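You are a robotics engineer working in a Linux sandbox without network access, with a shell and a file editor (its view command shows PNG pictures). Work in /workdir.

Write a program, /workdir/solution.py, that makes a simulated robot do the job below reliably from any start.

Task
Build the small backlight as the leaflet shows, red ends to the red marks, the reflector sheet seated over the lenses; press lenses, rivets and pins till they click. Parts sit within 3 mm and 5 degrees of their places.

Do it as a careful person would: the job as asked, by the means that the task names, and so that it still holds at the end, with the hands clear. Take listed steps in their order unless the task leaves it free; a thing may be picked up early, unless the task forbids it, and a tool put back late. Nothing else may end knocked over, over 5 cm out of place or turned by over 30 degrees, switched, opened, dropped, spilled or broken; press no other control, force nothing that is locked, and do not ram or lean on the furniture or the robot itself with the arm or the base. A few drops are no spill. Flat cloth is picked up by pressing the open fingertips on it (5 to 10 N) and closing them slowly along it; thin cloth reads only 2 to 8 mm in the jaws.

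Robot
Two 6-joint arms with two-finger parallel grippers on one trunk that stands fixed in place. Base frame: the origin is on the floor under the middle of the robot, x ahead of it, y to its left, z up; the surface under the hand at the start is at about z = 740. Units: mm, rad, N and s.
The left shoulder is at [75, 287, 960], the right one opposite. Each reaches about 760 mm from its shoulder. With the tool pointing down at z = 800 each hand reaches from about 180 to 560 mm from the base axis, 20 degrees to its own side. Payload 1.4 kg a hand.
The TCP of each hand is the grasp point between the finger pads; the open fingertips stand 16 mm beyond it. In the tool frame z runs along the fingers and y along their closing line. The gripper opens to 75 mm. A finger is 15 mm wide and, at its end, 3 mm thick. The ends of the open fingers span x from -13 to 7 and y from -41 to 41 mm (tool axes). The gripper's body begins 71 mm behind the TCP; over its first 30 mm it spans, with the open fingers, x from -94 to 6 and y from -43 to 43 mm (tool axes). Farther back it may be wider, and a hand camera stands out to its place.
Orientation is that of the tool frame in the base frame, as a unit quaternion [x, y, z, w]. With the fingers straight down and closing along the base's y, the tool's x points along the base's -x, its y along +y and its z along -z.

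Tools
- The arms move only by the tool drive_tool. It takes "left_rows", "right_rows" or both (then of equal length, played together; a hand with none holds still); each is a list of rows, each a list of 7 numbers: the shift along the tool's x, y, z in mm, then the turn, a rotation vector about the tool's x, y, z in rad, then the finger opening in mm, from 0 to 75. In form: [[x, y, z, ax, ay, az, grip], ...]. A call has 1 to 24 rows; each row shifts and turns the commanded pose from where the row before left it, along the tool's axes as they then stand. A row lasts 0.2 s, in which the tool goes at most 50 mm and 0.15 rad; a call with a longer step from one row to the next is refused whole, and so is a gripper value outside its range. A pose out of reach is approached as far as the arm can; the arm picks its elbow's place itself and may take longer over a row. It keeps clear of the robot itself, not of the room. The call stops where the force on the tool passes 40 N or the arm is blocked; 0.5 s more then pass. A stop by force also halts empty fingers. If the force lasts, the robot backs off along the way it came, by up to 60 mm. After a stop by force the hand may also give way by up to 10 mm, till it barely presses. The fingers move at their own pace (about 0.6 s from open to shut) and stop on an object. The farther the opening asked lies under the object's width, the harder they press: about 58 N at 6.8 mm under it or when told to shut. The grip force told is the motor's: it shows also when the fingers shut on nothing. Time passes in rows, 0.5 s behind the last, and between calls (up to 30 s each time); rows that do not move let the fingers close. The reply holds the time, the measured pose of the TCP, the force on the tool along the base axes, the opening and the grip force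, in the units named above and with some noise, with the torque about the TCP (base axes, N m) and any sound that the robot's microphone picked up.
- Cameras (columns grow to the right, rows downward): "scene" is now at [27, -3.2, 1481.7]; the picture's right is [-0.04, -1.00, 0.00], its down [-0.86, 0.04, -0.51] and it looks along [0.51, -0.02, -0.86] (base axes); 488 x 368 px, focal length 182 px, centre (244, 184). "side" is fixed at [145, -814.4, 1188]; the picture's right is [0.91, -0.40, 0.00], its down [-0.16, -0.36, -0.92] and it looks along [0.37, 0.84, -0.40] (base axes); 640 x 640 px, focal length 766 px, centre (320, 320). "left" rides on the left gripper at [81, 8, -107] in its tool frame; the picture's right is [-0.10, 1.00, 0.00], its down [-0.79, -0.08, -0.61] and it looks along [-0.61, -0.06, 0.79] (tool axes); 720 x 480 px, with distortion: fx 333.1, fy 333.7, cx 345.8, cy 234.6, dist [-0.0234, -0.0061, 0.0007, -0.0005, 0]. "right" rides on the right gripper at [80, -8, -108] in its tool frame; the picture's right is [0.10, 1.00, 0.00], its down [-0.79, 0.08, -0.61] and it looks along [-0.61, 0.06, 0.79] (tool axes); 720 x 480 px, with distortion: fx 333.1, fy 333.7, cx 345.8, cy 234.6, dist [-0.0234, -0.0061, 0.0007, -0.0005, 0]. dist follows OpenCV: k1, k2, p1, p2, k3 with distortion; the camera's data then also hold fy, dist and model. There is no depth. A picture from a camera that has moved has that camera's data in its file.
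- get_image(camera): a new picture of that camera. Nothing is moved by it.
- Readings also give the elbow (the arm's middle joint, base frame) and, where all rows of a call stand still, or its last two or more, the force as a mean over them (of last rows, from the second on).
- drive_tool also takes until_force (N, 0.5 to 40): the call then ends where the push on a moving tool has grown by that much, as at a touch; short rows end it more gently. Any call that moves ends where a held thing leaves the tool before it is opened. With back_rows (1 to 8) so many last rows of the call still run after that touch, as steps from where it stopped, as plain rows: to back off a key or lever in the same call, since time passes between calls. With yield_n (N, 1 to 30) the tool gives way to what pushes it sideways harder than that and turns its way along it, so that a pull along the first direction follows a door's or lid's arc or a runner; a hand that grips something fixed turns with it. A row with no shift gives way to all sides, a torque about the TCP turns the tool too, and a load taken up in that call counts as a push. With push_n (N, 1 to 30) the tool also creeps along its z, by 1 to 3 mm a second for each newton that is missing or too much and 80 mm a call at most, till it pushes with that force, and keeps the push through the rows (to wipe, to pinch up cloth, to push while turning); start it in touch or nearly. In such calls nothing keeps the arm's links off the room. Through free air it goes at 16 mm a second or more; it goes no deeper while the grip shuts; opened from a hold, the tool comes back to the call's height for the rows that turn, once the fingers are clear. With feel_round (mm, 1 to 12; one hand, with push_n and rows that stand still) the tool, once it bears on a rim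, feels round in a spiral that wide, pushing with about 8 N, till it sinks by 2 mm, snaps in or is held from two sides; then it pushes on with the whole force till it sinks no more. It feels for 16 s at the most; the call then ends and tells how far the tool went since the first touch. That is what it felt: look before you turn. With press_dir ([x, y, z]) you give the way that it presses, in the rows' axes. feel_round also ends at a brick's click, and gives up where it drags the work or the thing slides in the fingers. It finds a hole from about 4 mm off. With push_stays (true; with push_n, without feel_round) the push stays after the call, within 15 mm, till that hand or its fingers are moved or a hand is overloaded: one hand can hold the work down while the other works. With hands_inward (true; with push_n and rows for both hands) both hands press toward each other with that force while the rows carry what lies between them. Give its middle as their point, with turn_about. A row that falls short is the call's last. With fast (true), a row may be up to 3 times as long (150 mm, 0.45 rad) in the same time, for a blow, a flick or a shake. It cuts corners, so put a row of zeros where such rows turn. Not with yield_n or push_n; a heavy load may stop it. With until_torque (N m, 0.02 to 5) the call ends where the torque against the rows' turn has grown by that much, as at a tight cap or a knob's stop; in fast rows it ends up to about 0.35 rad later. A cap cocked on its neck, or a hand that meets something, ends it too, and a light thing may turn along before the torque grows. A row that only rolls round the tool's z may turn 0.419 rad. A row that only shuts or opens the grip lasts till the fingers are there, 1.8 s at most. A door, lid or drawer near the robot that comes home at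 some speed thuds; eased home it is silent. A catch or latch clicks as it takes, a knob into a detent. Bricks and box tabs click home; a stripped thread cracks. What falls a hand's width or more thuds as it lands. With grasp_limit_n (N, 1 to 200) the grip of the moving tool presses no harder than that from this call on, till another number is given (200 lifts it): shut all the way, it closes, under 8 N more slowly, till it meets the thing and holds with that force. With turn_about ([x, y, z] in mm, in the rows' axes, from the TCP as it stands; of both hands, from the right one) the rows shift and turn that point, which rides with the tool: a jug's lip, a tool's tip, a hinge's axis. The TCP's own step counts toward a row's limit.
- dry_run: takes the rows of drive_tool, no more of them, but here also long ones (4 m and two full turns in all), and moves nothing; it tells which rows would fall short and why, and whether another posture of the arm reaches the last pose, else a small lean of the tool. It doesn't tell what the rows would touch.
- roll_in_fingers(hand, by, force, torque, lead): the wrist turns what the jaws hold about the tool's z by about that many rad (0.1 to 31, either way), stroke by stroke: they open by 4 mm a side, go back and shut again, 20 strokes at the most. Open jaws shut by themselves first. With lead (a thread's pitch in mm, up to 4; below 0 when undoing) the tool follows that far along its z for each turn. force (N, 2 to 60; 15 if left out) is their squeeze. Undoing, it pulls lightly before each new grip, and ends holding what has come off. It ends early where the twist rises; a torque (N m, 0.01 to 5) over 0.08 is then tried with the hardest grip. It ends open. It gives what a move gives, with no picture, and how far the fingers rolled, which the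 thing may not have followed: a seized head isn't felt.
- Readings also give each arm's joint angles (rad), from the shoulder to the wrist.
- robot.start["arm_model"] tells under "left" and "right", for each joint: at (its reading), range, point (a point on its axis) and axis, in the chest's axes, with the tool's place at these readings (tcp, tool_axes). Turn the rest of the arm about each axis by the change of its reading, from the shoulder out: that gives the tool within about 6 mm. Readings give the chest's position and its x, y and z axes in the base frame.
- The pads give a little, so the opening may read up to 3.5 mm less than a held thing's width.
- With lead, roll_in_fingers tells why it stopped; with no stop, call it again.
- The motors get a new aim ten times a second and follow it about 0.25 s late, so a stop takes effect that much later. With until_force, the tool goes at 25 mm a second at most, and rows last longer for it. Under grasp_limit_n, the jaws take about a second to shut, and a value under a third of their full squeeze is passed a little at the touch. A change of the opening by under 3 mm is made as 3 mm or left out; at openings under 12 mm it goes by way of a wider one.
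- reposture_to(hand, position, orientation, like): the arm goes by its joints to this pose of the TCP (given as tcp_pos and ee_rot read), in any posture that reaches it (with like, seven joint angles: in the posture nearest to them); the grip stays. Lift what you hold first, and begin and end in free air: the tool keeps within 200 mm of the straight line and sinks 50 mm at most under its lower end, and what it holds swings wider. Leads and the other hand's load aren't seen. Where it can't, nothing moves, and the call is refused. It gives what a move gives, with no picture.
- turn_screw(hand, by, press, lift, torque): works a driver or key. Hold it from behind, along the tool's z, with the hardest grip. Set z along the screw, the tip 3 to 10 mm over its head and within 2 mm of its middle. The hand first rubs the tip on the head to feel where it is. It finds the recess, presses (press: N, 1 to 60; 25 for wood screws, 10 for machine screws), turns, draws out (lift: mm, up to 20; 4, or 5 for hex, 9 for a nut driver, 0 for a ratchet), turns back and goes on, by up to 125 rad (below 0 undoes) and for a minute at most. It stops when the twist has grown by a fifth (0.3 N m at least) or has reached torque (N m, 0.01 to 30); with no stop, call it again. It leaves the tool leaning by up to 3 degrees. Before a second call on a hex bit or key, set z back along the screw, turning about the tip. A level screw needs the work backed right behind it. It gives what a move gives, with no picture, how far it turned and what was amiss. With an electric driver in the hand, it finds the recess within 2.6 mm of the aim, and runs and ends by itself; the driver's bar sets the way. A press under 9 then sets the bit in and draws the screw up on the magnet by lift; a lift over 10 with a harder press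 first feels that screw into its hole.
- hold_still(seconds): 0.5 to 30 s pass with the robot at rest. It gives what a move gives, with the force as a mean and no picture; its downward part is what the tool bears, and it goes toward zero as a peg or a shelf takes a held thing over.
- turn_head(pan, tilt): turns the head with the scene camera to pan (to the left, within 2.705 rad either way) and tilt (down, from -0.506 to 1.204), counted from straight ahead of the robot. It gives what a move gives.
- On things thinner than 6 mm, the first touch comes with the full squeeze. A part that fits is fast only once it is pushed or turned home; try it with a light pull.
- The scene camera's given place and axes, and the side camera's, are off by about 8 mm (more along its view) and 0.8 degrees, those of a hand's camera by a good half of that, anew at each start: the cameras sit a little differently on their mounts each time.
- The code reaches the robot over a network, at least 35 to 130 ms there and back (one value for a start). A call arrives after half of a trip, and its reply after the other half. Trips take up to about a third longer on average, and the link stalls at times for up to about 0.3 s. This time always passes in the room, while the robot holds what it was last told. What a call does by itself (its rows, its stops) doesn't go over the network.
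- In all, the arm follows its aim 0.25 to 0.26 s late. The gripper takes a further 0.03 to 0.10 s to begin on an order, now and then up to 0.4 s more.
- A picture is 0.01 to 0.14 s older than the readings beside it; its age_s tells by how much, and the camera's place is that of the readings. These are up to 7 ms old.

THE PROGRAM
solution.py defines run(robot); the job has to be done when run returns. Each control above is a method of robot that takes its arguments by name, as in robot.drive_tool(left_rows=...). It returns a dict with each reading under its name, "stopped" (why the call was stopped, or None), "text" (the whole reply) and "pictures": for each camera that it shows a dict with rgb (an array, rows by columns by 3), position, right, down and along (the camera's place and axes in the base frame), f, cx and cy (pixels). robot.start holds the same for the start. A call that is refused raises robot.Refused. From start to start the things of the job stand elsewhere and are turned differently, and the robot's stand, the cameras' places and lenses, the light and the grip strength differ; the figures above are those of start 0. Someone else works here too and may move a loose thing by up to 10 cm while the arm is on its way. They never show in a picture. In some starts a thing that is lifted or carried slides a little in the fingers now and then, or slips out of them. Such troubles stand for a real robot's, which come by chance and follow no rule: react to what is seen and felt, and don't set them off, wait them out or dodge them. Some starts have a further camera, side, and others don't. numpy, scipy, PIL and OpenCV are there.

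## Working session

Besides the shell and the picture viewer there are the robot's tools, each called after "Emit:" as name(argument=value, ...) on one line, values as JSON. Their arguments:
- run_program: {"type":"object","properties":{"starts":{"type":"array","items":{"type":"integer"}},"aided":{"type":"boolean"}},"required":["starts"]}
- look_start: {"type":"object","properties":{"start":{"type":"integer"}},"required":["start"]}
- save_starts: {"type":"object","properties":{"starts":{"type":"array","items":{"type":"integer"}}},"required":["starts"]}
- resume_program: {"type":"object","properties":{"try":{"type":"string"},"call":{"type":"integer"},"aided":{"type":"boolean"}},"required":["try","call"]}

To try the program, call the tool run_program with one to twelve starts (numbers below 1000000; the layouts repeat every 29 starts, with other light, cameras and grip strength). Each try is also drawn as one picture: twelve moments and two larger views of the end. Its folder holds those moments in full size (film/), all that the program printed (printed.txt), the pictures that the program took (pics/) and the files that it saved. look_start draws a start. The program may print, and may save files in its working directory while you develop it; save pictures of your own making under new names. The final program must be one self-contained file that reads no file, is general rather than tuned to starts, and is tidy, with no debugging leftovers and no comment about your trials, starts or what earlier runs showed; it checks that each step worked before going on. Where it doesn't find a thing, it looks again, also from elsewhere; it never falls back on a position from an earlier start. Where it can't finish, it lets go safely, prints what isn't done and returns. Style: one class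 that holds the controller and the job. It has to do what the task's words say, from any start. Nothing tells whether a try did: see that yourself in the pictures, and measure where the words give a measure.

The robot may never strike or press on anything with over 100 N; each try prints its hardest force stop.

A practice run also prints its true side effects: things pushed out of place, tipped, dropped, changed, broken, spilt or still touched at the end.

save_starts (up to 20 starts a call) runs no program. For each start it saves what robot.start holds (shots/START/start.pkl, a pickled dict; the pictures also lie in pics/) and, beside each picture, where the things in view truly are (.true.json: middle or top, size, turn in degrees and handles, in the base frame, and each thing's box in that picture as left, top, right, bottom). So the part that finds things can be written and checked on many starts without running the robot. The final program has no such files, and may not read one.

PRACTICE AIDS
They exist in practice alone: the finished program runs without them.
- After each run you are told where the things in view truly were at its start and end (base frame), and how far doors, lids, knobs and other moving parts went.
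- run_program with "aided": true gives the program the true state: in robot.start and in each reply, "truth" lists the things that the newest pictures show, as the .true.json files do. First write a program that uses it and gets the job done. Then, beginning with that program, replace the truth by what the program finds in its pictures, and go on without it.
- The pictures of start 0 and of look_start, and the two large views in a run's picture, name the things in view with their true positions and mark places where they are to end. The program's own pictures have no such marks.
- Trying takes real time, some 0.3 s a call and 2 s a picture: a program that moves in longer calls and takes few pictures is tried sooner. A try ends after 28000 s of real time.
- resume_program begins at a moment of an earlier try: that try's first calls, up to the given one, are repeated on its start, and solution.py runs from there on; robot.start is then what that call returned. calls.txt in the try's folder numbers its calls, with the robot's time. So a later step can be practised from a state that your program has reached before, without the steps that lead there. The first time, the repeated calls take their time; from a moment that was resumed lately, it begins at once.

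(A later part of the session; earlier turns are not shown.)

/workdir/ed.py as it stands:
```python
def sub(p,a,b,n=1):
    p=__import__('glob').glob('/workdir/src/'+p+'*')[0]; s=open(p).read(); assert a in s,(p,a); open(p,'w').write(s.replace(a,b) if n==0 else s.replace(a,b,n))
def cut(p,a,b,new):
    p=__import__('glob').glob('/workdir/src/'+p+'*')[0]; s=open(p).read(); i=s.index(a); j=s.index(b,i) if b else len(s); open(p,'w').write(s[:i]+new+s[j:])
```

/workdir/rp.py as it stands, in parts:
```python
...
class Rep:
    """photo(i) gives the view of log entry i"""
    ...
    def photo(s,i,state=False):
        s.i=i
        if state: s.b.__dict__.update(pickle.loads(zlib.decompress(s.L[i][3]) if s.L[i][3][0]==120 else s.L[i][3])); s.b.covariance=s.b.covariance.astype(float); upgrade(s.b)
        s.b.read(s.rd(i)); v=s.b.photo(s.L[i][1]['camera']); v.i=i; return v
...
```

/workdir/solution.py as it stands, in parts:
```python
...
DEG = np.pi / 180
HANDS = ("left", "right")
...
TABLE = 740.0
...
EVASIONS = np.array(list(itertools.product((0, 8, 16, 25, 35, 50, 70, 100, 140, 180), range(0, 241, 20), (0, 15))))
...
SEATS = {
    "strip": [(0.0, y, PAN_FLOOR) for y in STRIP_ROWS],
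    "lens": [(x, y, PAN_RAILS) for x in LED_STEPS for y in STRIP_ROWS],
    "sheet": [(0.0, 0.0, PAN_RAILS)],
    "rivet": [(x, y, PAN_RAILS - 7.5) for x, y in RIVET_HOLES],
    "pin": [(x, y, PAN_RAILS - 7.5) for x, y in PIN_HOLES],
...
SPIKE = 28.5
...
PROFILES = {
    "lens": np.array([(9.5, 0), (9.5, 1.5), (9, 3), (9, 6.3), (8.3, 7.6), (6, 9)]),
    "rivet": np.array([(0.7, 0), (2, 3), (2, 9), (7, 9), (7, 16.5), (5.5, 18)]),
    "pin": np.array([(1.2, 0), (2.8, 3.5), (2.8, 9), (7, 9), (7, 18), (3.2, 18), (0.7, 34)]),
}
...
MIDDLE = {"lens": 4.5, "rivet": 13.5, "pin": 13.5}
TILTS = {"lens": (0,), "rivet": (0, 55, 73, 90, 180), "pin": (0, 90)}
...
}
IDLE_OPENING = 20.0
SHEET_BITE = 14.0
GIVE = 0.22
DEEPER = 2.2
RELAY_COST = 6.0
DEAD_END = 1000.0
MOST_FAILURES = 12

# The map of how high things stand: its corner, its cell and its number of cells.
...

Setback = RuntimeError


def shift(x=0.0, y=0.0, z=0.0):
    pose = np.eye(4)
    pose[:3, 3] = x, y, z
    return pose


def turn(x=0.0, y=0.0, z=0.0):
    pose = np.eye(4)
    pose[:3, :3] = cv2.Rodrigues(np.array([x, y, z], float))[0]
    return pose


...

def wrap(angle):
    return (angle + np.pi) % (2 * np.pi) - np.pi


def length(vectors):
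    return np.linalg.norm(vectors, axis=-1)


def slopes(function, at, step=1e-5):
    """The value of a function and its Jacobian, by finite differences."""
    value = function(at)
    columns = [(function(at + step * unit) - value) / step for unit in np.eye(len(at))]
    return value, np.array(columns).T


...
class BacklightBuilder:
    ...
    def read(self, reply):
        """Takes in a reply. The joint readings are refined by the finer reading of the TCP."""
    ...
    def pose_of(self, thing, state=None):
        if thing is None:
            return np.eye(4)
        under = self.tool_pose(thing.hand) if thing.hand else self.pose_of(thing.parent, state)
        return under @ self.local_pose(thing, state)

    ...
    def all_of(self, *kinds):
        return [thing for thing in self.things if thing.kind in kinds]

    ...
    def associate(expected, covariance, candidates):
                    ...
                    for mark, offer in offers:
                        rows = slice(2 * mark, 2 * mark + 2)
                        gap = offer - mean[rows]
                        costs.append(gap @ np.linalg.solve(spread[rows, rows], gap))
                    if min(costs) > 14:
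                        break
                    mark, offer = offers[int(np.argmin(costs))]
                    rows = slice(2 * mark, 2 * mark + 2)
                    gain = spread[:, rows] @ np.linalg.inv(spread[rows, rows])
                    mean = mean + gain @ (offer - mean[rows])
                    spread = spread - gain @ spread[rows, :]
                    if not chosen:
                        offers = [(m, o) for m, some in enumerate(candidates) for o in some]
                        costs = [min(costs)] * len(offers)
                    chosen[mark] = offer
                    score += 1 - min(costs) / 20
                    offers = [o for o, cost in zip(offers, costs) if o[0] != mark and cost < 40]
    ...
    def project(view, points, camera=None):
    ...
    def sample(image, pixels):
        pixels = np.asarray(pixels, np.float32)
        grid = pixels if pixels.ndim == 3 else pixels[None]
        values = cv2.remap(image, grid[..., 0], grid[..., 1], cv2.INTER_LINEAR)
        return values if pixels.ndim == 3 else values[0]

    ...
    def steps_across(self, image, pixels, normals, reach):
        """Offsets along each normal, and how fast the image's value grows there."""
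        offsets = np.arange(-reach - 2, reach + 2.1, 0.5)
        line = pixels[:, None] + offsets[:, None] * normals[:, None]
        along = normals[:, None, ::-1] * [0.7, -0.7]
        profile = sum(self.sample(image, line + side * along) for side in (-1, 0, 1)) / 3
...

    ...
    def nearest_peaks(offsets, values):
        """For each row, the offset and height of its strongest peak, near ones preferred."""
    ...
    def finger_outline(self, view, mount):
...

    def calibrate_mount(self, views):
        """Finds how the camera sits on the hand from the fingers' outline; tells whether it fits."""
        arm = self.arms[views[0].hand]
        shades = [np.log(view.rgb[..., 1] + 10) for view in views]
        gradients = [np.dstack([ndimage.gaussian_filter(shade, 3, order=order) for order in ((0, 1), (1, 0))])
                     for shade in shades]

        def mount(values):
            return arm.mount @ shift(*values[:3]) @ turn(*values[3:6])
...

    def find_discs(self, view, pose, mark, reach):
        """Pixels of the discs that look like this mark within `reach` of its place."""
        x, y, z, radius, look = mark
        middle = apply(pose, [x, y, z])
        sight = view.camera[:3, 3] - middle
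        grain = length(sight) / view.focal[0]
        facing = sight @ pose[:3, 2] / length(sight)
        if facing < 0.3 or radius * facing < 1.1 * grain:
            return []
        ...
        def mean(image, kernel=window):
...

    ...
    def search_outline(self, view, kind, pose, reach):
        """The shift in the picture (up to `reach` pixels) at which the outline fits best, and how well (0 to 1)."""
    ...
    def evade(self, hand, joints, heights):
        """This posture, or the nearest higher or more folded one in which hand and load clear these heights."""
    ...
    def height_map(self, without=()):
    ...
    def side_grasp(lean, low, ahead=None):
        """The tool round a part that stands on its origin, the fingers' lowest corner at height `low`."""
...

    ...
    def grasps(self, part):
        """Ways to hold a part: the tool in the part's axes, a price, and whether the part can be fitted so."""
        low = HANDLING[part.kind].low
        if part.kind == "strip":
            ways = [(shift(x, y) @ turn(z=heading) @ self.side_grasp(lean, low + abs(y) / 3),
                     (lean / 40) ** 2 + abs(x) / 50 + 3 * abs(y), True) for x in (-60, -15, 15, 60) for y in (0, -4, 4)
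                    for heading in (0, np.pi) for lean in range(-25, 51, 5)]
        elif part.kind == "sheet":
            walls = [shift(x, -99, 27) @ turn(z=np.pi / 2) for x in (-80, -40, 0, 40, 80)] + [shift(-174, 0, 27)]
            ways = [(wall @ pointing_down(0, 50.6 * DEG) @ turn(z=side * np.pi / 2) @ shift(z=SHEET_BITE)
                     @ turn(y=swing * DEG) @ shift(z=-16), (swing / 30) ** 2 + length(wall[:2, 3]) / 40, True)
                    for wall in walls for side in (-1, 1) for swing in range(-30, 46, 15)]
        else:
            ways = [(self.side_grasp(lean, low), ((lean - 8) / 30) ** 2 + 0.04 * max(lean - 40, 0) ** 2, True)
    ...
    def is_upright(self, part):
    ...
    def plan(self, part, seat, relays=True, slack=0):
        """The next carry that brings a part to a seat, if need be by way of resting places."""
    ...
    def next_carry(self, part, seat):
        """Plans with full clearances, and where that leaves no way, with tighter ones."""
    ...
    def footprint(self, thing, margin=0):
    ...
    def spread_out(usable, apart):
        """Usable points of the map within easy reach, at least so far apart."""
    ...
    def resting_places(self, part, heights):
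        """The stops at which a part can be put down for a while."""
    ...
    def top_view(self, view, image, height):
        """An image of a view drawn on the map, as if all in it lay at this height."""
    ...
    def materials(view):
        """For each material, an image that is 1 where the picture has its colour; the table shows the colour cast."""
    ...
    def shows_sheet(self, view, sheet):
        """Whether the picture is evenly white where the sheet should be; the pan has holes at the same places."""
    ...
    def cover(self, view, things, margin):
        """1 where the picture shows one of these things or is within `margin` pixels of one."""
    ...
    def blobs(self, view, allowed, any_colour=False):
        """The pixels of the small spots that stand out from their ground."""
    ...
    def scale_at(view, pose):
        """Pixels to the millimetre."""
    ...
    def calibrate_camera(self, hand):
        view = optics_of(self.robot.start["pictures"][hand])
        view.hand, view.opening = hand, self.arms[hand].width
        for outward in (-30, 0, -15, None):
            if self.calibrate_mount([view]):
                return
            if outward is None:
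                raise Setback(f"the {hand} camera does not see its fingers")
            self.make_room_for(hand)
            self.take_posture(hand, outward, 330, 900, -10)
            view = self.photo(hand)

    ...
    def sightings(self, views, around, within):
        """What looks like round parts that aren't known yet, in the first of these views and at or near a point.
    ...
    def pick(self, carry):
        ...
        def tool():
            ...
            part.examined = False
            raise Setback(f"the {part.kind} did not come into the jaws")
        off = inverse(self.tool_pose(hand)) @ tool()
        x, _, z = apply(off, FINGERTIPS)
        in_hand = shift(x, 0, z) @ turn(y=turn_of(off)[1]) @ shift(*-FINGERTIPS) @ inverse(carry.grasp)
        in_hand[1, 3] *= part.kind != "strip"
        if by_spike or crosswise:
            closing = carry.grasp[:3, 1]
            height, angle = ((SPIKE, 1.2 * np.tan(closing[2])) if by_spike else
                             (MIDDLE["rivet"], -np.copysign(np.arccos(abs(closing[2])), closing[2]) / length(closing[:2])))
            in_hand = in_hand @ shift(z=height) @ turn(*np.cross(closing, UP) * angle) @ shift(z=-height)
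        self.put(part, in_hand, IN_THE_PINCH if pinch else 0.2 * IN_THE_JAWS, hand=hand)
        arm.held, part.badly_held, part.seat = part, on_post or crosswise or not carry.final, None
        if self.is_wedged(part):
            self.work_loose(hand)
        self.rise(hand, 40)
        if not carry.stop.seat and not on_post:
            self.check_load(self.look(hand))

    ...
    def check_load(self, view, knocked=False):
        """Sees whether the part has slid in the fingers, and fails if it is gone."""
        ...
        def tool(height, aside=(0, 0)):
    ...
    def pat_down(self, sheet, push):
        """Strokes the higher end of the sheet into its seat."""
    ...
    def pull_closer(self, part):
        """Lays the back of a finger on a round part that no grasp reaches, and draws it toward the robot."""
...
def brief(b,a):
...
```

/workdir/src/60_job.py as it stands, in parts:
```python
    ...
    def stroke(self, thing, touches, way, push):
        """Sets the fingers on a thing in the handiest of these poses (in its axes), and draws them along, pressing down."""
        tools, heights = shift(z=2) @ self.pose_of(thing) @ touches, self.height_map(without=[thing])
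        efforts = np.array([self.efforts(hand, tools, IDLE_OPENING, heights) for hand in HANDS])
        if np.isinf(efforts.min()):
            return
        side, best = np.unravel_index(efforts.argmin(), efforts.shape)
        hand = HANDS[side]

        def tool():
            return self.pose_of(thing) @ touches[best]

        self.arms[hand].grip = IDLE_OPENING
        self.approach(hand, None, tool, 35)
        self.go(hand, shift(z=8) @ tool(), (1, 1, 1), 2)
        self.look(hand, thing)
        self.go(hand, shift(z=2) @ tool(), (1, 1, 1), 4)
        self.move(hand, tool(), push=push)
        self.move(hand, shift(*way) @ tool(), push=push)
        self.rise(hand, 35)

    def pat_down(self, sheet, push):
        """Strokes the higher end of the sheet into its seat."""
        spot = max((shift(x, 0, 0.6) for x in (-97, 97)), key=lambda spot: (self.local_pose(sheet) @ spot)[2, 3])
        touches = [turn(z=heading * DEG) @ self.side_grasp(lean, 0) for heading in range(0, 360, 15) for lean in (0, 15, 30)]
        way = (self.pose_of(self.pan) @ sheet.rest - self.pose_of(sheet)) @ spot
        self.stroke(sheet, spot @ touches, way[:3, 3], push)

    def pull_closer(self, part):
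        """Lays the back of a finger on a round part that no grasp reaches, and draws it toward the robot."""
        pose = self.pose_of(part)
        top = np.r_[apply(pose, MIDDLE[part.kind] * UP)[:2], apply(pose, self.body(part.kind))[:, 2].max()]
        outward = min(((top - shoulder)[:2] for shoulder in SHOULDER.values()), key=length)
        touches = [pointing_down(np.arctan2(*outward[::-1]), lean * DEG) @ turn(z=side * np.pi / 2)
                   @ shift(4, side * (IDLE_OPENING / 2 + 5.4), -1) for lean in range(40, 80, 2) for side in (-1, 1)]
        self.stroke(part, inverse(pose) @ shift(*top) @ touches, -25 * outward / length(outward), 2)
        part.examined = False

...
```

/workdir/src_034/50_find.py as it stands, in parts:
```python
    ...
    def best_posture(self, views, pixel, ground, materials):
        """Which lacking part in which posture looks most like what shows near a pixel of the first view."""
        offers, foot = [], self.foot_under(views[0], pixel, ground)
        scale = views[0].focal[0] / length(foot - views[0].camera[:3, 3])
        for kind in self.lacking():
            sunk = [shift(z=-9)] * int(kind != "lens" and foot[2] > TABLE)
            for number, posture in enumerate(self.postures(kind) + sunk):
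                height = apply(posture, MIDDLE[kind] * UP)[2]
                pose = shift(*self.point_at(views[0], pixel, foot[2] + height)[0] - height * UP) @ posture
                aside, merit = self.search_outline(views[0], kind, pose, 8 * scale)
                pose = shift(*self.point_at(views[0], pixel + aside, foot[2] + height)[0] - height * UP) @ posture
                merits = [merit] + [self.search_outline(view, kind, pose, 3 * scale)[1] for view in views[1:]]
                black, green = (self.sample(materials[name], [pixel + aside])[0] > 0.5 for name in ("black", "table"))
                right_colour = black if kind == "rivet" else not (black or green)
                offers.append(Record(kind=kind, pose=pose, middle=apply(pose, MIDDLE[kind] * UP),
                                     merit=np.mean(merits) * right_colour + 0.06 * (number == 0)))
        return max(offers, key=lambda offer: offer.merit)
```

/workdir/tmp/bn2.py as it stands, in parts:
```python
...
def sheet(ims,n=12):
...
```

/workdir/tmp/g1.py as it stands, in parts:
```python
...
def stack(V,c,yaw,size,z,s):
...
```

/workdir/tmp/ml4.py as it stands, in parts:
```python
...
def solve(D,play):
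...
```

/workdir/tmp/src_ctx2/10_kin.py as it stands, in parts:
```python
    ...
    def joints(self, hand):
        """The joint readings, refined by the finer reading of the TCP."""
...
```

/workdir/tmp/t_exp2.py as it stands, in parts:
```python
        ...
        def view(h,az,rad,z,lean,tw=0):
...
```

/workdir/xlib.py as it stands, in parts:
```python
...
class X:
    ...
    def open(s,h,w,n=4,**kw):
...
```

```bash
cd /workdir && cat > tmp/e63.py <<'E'
from ed import *
sub('60','''        """Sets the fingers on a thing in the handiest of these poses (in its axes), and draws them along, pressing down."""
        tools, heights = shift(z=2) @ self.pose_of(thing) @ touches, self.height_map(without=[thing])
        efforts = np.array([self.efforts(hand, tools, IDLE_OPENING, heights) for hand in HANDS])
        if np.isinf(efforts.min()):
            return
        side, best = np.unravel_index(efforts.argmin(), efforts.shape)
''','''        """Sets the fingers on a thing and draws them along, pressing down.

        The `touches` are tool poses in the thing's axes, the preferred ones first.
        """
        ends = np.array([shift(z=2) @ along @ self.pose_of(thing) @ touches for along in (shift(), shift(*way))])
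        heights = self.height_map(without=[thing])
        efforts = np.array([self.efforts(hand, ends, IDLE_OPENING, heights).mean(0) for hand in HANDS])
        if np.isinf(efforts.min()):
            return
        side, best = np.unravel_index(np.argmin(efforts + np.linspace(0, 10, len(touches))), efforts.shape)
''')
sub('60','''        touches = [turn(z=heading * DEG) @ self.side_grasp(lean, 0) for heading in range(0, 360, 15) for lean in (0, 15, 30)]
''','''        touches = [turn(z=heading * DEG) @ self.side_grasp(lean, 0)
                   for lean in range(0, 41, 5) for heading in range(0, 360, 15)]
''')
sub('60','''                   @ shift(4, side * (IDLE_OPENING / 2 + 5.4), -1) for lean in range(40, 80, 2) for side in (-1, 1)]
        self.stroke(part, inverse(pose) @ shift(*top) @ touches, -25 * outward / length(outward), 2)''',
'''                   @ shift(4, side * (IDLE_OPENING / 2 + 5.4), -1) for lean in range(44, 75, 2) for side in (-1, 1)]
        self.stroke(part, inverse(pose) @ shift(*top) @ touches, -28 * outward / length(outward), 2)''')
sub('00','MOST_FAILURES = 12','MOST_FAILURES = 14')
cut('30','    def calibrate_mount(self, views):','    def find_discs(','''    def calibrate_mount(self, view):
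        """Finds how the camera sits on the hand from the fingers' outline; tells whether it fits."""
        arm, green = self.arms[view.hand], view.rgb[..., 1]
        gradient = np.dstack([ndimage.gaussian_filter(np.log(green + 10), 3, order=way) for way in ((0, 1), (1, 0))])

        def mount(values):
            return arm.mount @ shift(*values[:3]) @ turn(*values[3:6])

        grid = np.array(list(itertools.product(np.arange(-20, 20.1, 1), repeat=2)))
        offers = []
        for depth in np.arange(-24, 24.1, 2):
            at = np.array([0, 0, depth, 0, 0, 0])
            normals = self.finger_outline(view, mount(at))[1]
            pixels, jacobian = slopes(lambda v: self.finger_outline(view, mount(v))[0].ravel(), at)
            moved = (pixels + grid @ jacobian[:, :2].T).reshape(len(grid), -1, 2)
            merit = np.tanh(12 * (self.sample(gradient, moved) * normals).sum(-1)).sum(1)
            offers.append((merit.max(), *grid[merit.argmax()], depth))
        values = np.r_[max(offers)[1:], 0, 0, 0, 0]
        prior = 0.3 / np.array([10, 10, 10, 0.4 * DEG, 0.4 * DEG, 0.4 * DEG, 0.3])
        for reach in (5, 4, 3, 2, 2, 2):
            pixels, normals = self.finger_outline(view, mount(values))
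            found, strength = self.nearest_peaks(*self.steps_across(green, pixels, normals, reach))
            jacobian = slopes(lambda v: (self.finger_outline(view, mount(v))[0] * normals).sum(1) + v[6], values)[1]
            rows, gaps = jacobian[strength > 5], found[strength > 5] - values[6]
            weighted = rows.T / (1 + (gaps / (0.08 * reach ** 2)) ** 2)
            values = values + np.linalg.solve(weighted @ rows + np.diag(prior ** 2),
                                              weighted @ gaps - prior ** 2 * values)
        fits = np.sum(np.abs(gaps) < 0.6) >= 25
        if fits:
            arm.mount = mount(values)
        return fits

''')
sub('55','self.calibrate_mount([view])','self.calibrate_mount(view)')
sub('20','np.linalg.inv(spread[rows, rows])','inverse(spread[rows, rows])')
E
PYTHONPATH=. python3 tmp/e63.py; cat build.py; python3 build.py; awk 'length>120{print FILENAME":"FNR": "$0}' src/*; python3 - <<'E'
import ast,re
s=open('/workdir/solution.py').read(); t=ast.parse(s)
names=[n.name for n in ast.walk(t) if isinstance(n,ast.FunctionDef)]+[x.id for n in t.body if isinstance(n,ast.Assign) for y in n.targets for x in ast.walk(y) if isinstance(x,ast.Name)]
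print('unused',[n for n in set(names) if len(re.findall(r'\b'+n+r'\b',s))<2])
for f in ast.walk(t):
    if isinstance(f,ast.FunctionDef):
        st={x.id for x in ast.walk(f) if isinstance(x,ast.Name) and isinstance(x.ctx,ast.Store)}|{a.arg for a in f.args.args}
        ld={x.id for x in ast.walk(f) if isinstance(x,ast.Name) and isinstance(x.ctx,ast.Load)}
        if st-ld-{'_'}: print(f.name,st-ld)
print([m.start() for m in re.finditer(r'\n\n\n    ',s)])
E
head -3 src/70_run.py | cat -A | head; tail -3 src/60_job.py | cat -A
```

```text
import glob,sys
s=''.join(open(f).read() for f in sorted(glob.glob('/workdir/src/*.py')))
open('/workdir/core.py','w').write(s)
if len(sys.argv)>1:
    s+='\n'+open('/workdir/devlib.py').read()+'\n'+open(sys.argv[1]).read()
open('/workdir/solution.py','w').write(s)
src/10_kin.py:37:         sag[..., 1:5] = errors[12:16] * np.stack([np.sin(upper), np.cos(fore), -np.sin(hand), -np.sin(joints[..., 4])], -1)
src/40_motion.py:60:         poses = about @ [shift(-back, 0, up) @ turn(y=-lean * DEG) for up, back, lean in EVASIONS] @ inverse(about) @ pose
src/40_motion.py:91:         """Moves through free air, and again as long as the fingertips land too far from their place and meet nothing."""
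src/40_motion.py:102:         """A tool pose raised as far as the arm allows; open fingers keep to their plane, to clear what is between them."""
src/45_plan.py:6:             return np.array([(r * np.cos(a), r * np.sin(a), z) for r, z in PROFILES[kind] for a in np.arange(8) * 45 * DEG])
src/45_plan.py:89:             ways += [(shift(z=height) @ turn(x=sign * roll * DEG) @ self.side_grasp(lean, corner, 3.2), 9 + (roll / 12) ** 2, False)
src/45_plan.py:97:             ways += [(self.centred_grasp(height, side + lean, sign * roll), price, False) for height, roll, price in askew
src/45_plan.py:101:             ways += [(underside @ self.side_grasp(lean, 2, -1.5 * np.sign(lean)), 2, False) for lean in range(-33, 55, 3)]
src/45_plan.py:105:         variety = np.random.default_rng(self.failures + part.index[0]).uniform(0, min(2 * self.failures, 9), len(prices))
src/45_plan.py:224:                 poses += [shift(*point, TABLE) @ turn(z=heading + flip) for point in self.spread_out(blocked < 0.5, 80)[:5]
src/45_plan.py:230:         prices = (3 if self.is_upright(part) and not part.badly_held else 8) + 3 * ~ndimage.minimum_filter(self.table, 61)
src/50_find.py:26:         free, white, light = (self.sample(image, pixels) for image in (view.free, self.materials(view)["white"], view.rgb[..., 1]))
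src/50_find.py:59:         """Whatever else hides the table, as the leaflet does, is taken to stand tall; the next tables hold low things."""
src/50_find.py:99:         return [self.lying(kind, heading, tilt) for tilt in TILTS[kind] for heading in range(0, 360, 15 if tilt % 180 else 360)]
src/50_find.py:113:         merit = contrast * round_one * (any_colour | on_sheet | (plain > 0.5)) * (allowed > 0.9) * self.table * (self.fixtures == TABLE)
src/50_find.py:156:                 merits = [self.search_outline(other, kind, pose, 3 * self.scale_at(other, pose))[1] for other in views[1:]]
src/50_find.py:160:                                      merit=np.mean([merit] + merits) * right_colour + SHOWING[kind].start * (number == 0)))
src/55_look.py:109:         spots = [(pixel, PROFILES) for pixel in [*self.blobs(view, allowed), *[self.project(view, around)] * (len(views) > 1)]]
src/55_look.py:151:             hints = sorted(hints + [np.r_[self.last_loss, TABLE + 12]], key=lambda hint: length(hint[:2] - self.last_loss))
src/55_look.py:162:                 free, covered = (self.top_view(view, image, TABLE + 8) > 0.5 for image in (view.free, self.cover(view, trays, 1)))
src/60_job.py:15:         """Brings the open fingers round a part from above; askew of a pin, they open wider on one side for its spike."""
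src/60_job.py:84:                              (MIDDLE["rivet"], -np.copysign(np.arccos(abs(closing[2])), closing[2]) / length(closing[:2])))
src/60_job.py:334:             hidden = thing is not sheet and not sheet.seat and np.any(self.footprint(sheet, -15) & self.footprint(thing))
src/60_job.py:353:         return seat, min(loose, key=lambda part: (not part.hand, self.plan(part, seat, False).cost, self.pose_of(part)[0, 3]))
unused ['run', 'wrap', '__init__']
[109753]
$
    def give_up(self):$
        """Puts down what the hands hold and takes them out of the way."""$
                        raise$
        self.make_room_for(None)$
$
```

```bash
cd /workdir && cat > tmp/e64.py <<'E'
from ed import *
cut('00','def wrap(angle):','def length(','')
sub('70','\n    def give_up','    def give_up')
sub('10','''        sag[..., 1:5] = errors[12:16] * np.stack([np.sin(upper), np.cos(fore), -np.sin(hand), -np.sin(joints[..., 4])], -1)
''','''        loads = np.stack([np.sin(upper), np.cos(fore), -np.sin(hand), -np.sin(joints[..., 4])], -1)
        sag[..., 1:5] = errors[12:16] * loads
''')
sub('40','''        poses = about @ [shift(-back, 0, up) @ turn(y=-lean * DEG) for up, back, lean in EVASIONS] @ inverse(about) @ pose
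''','''        dodges = [shift(-back, 0, up) @ turn(y=-lean * DEG) for up, back, lean in EVASIONS]
        poses = about @ dodges @ inverse(about) @ pose
'''.replace('dodges','changes'))
sub('40','''"""Moves through free air, and again as long as the fingertips land too far from their place and meet nothing."""''',
 '''"""Moves through free air, and again as long as the fingertips land off their place and meet nothing."""''')
sub('40','''"""A tool pose raised as far as the arm allows; open fingers keep to their plane, to clear what is between them."""''',
 '''"""A tool pose raised as far as the arm allows; open fingers keep to their plane, to clear the part."""''')
sub('45','''            return np.array([(r * np.cos(a), r * np.sin(a), z) for r, z in PROFILES[kind] for a in np.arange(8) * 45 * DEG])
''','''            angles = np.arange(8) * 45 * DEG
            return np.array([(r * np.cos(a), r * np.sin(a), z) for r, z in PROFILES[kind] for a in angles])
''')
sub('45','''self.side_grasp(lean, corner, 3.2), 9 + (roll / 12) ** 2, False)
''','''self.side_grasp(lean, corner, 3.2),
                      9 + (roll / 12) ** 2, False)
''')
sub('45','''price, False) for height, roll, price in askew
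                     for side in (90, 270) for lean in (40, 44, 48, 52) for sign in (-1, 1)]''','''price, False)
                     for height, roll, price in askew
                     for side in (90, 270) for lean in (40, 44, 48, 52) for sign in (-1, 1)]''')
sub('45','''-1.5 * np.sign(lean)), 2, False) for lean in range(-33, 55, 3)]''','''-1.5 * np.sign(lean)), 2, False)
                     for lean in range(-33, 55, 3)]''')
sub('45','''        variety = np.random.default_rng(self.failures + part.index[0]).uniform(0, min(2 * self.failures, 9), len(prices))
''','''        chance = np.random.default_rng(self.failures + part.index[0])
        variety = chance.uniform(0, min(2 * self.failures, 9), len(prices))
''')
sub('45','''        """Ways to hold a part: the tool in the part's axes, a price, and whether the part can be fitted so."""
''','''        """Ways to hold a part: the tool in the part's axes, a price, and whether the part can be fitted so.

        After a failure the prices are varied, so that the next attempt goes another way.
        """
''')
sub('45','''turn(z=heading + flip) for point in self.spread_out(blocked < 0.5, 80)[:5]
''','''turn(z=heading + flip)
                          for point in self.spread_out(blocked < 0.5, 80)[:5]
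''')
sub('45','''        prices = (3 if self.is_upright(part) and not part.badly_held else 8) + 3 * ~ndimage.minimum_filter(self.table, 61)
''','''        near_edge = ~ndimage.minimum_filter(self.table, 61)
        prices = (3 if self.is_upright(part) and not part.badly_held else 8) + 3 * near_edge
''')
sub('50','''        free, white, light = (self.sample(image, pixels) for image in (view.free, self.materials(view)["white"], view.rgb[..., 1]))
''','''        images = view.free, self.materials(view)["white"], view.rgb[..., 1]
        free, white, light = (self.sample(image, pixels) for image in images)
''')
sub('50','''"""Whatever else hides the table, as the leaflet does, is taken to stand tall; the next tables hold low things."""''',
 '''"""What else hides the table, like the leaflet, is taken to stand tall; the next tables hold low things."""''')
sub('50','''for tilt in TILTS[kind] for heading in range(0, 360, 15 if tilt % 180 else 360)]''','''for tilt in TILTS[kind]
                for heading in range(0, 360, 15 if tilt % 180 else 360)]''')
sub('50','''        merit = contrast * round_one * (any_colour | on_sheet | (plain > 0.5)) * (allowed > 0.9) * self.table * (self.fixtures == TABLE)
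''','''        open_ground = (allowed > 0.9) & self.table & (self.fixtures == TABLE)
        merit = contrast * round_one * (any_colour | on_sheet | (plain > 0.5)) * open_ground
''')
sub('50','''                merits = [self.search_outline(other, kind, pose, 3 * self.scale_at(other, pose))[1] for other in views[1:]]
''','''                merits = [merit] + [self.search_outline(other, kind, pose, 3 * self.scale_at(other, pose))[1]
                                    for other in views[1:]]
''')
sub('50','np.mean([merit] + merits)','np.mean(merits)')
sub('55','''        spots = [(pixel, PROFILES) for pixel in [*self.blobs(view, allowed), *[self.project(view, around)] * (len(views) > 1)]]
''','''        spots = [(pixel, PROFILES) for pixel in self.blobs(view, allowed)]
        if len(views) > 1:
            spots.append((self.project(view, around), PROFILES))
''')
sub('55','''            hints = sorted(hints + [np.r_[self.last_loss, TABLE + 12]], key=lambda hint: length(hint[:2] - self.last_loss))
''','''            hints.append(np.r_[self.last_loss, TABLE + 12])
            hints.sort(key=lambda hint: length(hint[:2] - self.last_loss))
''')
sub('55','''                free, covered = (self.top_view(view, image, TABLE + 8) > 0.5 for image in (view.free, self.cover(view, trays, 1)))
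''','''                free, covered = (self.top_view(view, image, TABLE + 8) > 0.5
                                 for image in (view.free, self.cover(view, trays, 1)))
''')
sub('60','''"""Brings the open fingers round a part from above; askew of a pin, they open wider on one side for its spike."""''',
 '''"""Brings the open fingers round a part from above; askew of a pin, they open wider for its spike."""''')
sub('60','''            height, angle = ((SPIKE, 1.2 * np.tan(closing[2])) if by_spike else
                             (MIDDLE["rivet"], -np.copysign(np.arccos(abs(closing[2])), closing[2]) / length(closing[:2])))
''','''            tipping = -np.copysign(np.arccos(abs(closing[2])), closing[2]) / length(closing[:2])
            height, angle = (SPIKE, 1.2 * np.tan(closing[2])) if by_spike else (MIDDLE["rivet"], tipping)
''')
sub('60','''            hidden = thing is not sheet and not sheet.seat and np.any(self.footprint(sheet, -15) & self.footprint(thing))
            if thing.hand or thing.seat or hidden:
''','''            under_sheet = thing is not sheet and np.any(self.footprint(sheet, -15) & self.footprint(thing))
            if thing.hand or thing.seat or (under_sheet and not sheet.seat):
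''')
sub('60','''        return seat, min(loose, key=lambda part: (not part.hand, self.plan(part, seat, False).cost, self.pose_of(part)[0, 3]))
''','''        return seat, min(loose, key=lambda part: (
            not part.hand, self.plan(part, seat, False).cost, self.pose_of(part)[0, 3]))
''')
sub('00','''IDLE_OPENING = 20.0
SHEET_BITE = 14.0
GIVE = 0.22
DEEPER = 2.2
RELAY_COST = 6.0
DEAD_END = 1000.0
MOST_FAILURES = 14
''','''
# The opening of empty fingers, how far they go over the sheet's wall, how far the arm yields
# to a newton, and how much lower the fingers go on a part that is raised off its ground.
IDLE_OPENING = 20.0
SHEET_BITE = 14.0
GIVE = 0.22
DEEPER = 2.2

# The costs of putting a part down on its way and of a stop with no known way on,
# and how many failures in a row end the job.
RELAY_COST = 6.0
DEAD_END = 1000.0
MOST_FAILURES = 14
''')
sub('00','''

Setback = RuntimeError
''','''
# Raised when a step has not worked; the job then looks again and goes on from what it finds.
Setback = RuntimeError
''')
E
PYTHONPATH=. python3 tmp/e64.py; python3 build.py; awk 'length>120{print FILENAME":"FNR": "$0}' src/*; cat > tmp/a64.py <<'E'
from rp import *
R=Rep('052_start361'); b=R.b
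for h in HANDS: b.calibrate_camera(h)
m={h:b.arms[h].mount for h in HANDS}
v=R.photo(567,True); print([np.abs(m[h]-b.arms[h].mount).max() for h in HANDS])
b.arms['right'].least_width=-1; b.check_load(v); print(brief(b,b.next_carry(b.arms['right'].held,SEATS['pin'][0])))
vs=[R.photo(578,True),R.photo(580,True)]; b.setbacks=1
print([(f.kind,f.middle,f.merit) for f in b.sightings(vs,np.array([771.,-108,752]),115)])
class Done(Exception): pass
def approach(hand,t,tool,above): print(hand,tool()[:3,3],np.degrees(np.arccos(-tool()[2,2]))); raise Done
i=min(k for k in R.pics if k>=584); v=R.photo(i,True); b.approach=approach
for f in (lambda:b.pull_closer(b.things[-1]),lambda:b.pat_down(b.all_of('sheet')[0],4)):
    try: f(); print('none')
    except Done: pass
print(b.shows_sheet(v,b.all_of('sheet')[0]), b.evade('right',b.arms['right'].joints,b.height_map()+200), len(b.resting_places(b.all_of('strip')[0],b.height_map())))
R=Rep('050_start328'); b=R.b; v=R.photo(R.pics[-1],True); b.approach=approach
try: b.pat_down(b.all_of('sheet')[0],4); print('none')
except Done: pass
E
PYTHONPATH=.:$PYTHONPATH python3 tmp/a64.py; python3 build.py; rm -rf src_054; cp -r src src_054; wc solution.py
```

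```text
[np.float64(0.0), np.float64(0.0)]
right pin#26[ 771.5 -105.2  778.8]y-5t37 cost8.6 lean58 -> [ 25. -75.   3.]
[('pin', array([ 721.16, -146.66,  747.  ]), np.float64(0.6981596032373397)), ('pin', array([ 720.46, -147.14,  747.  ]), np.float64(0.7923081669826104))]
right [ 730.57 -148.16  766.44] 50.0
left [440.44 299.88 767.6 ] 0.0
True [-1.13  0.04  0.17 -0.22  0.   -0.  ] 60
left [429.89  78.65 767.6 ] 0.0
  1996  13347 111520 solution.py
```

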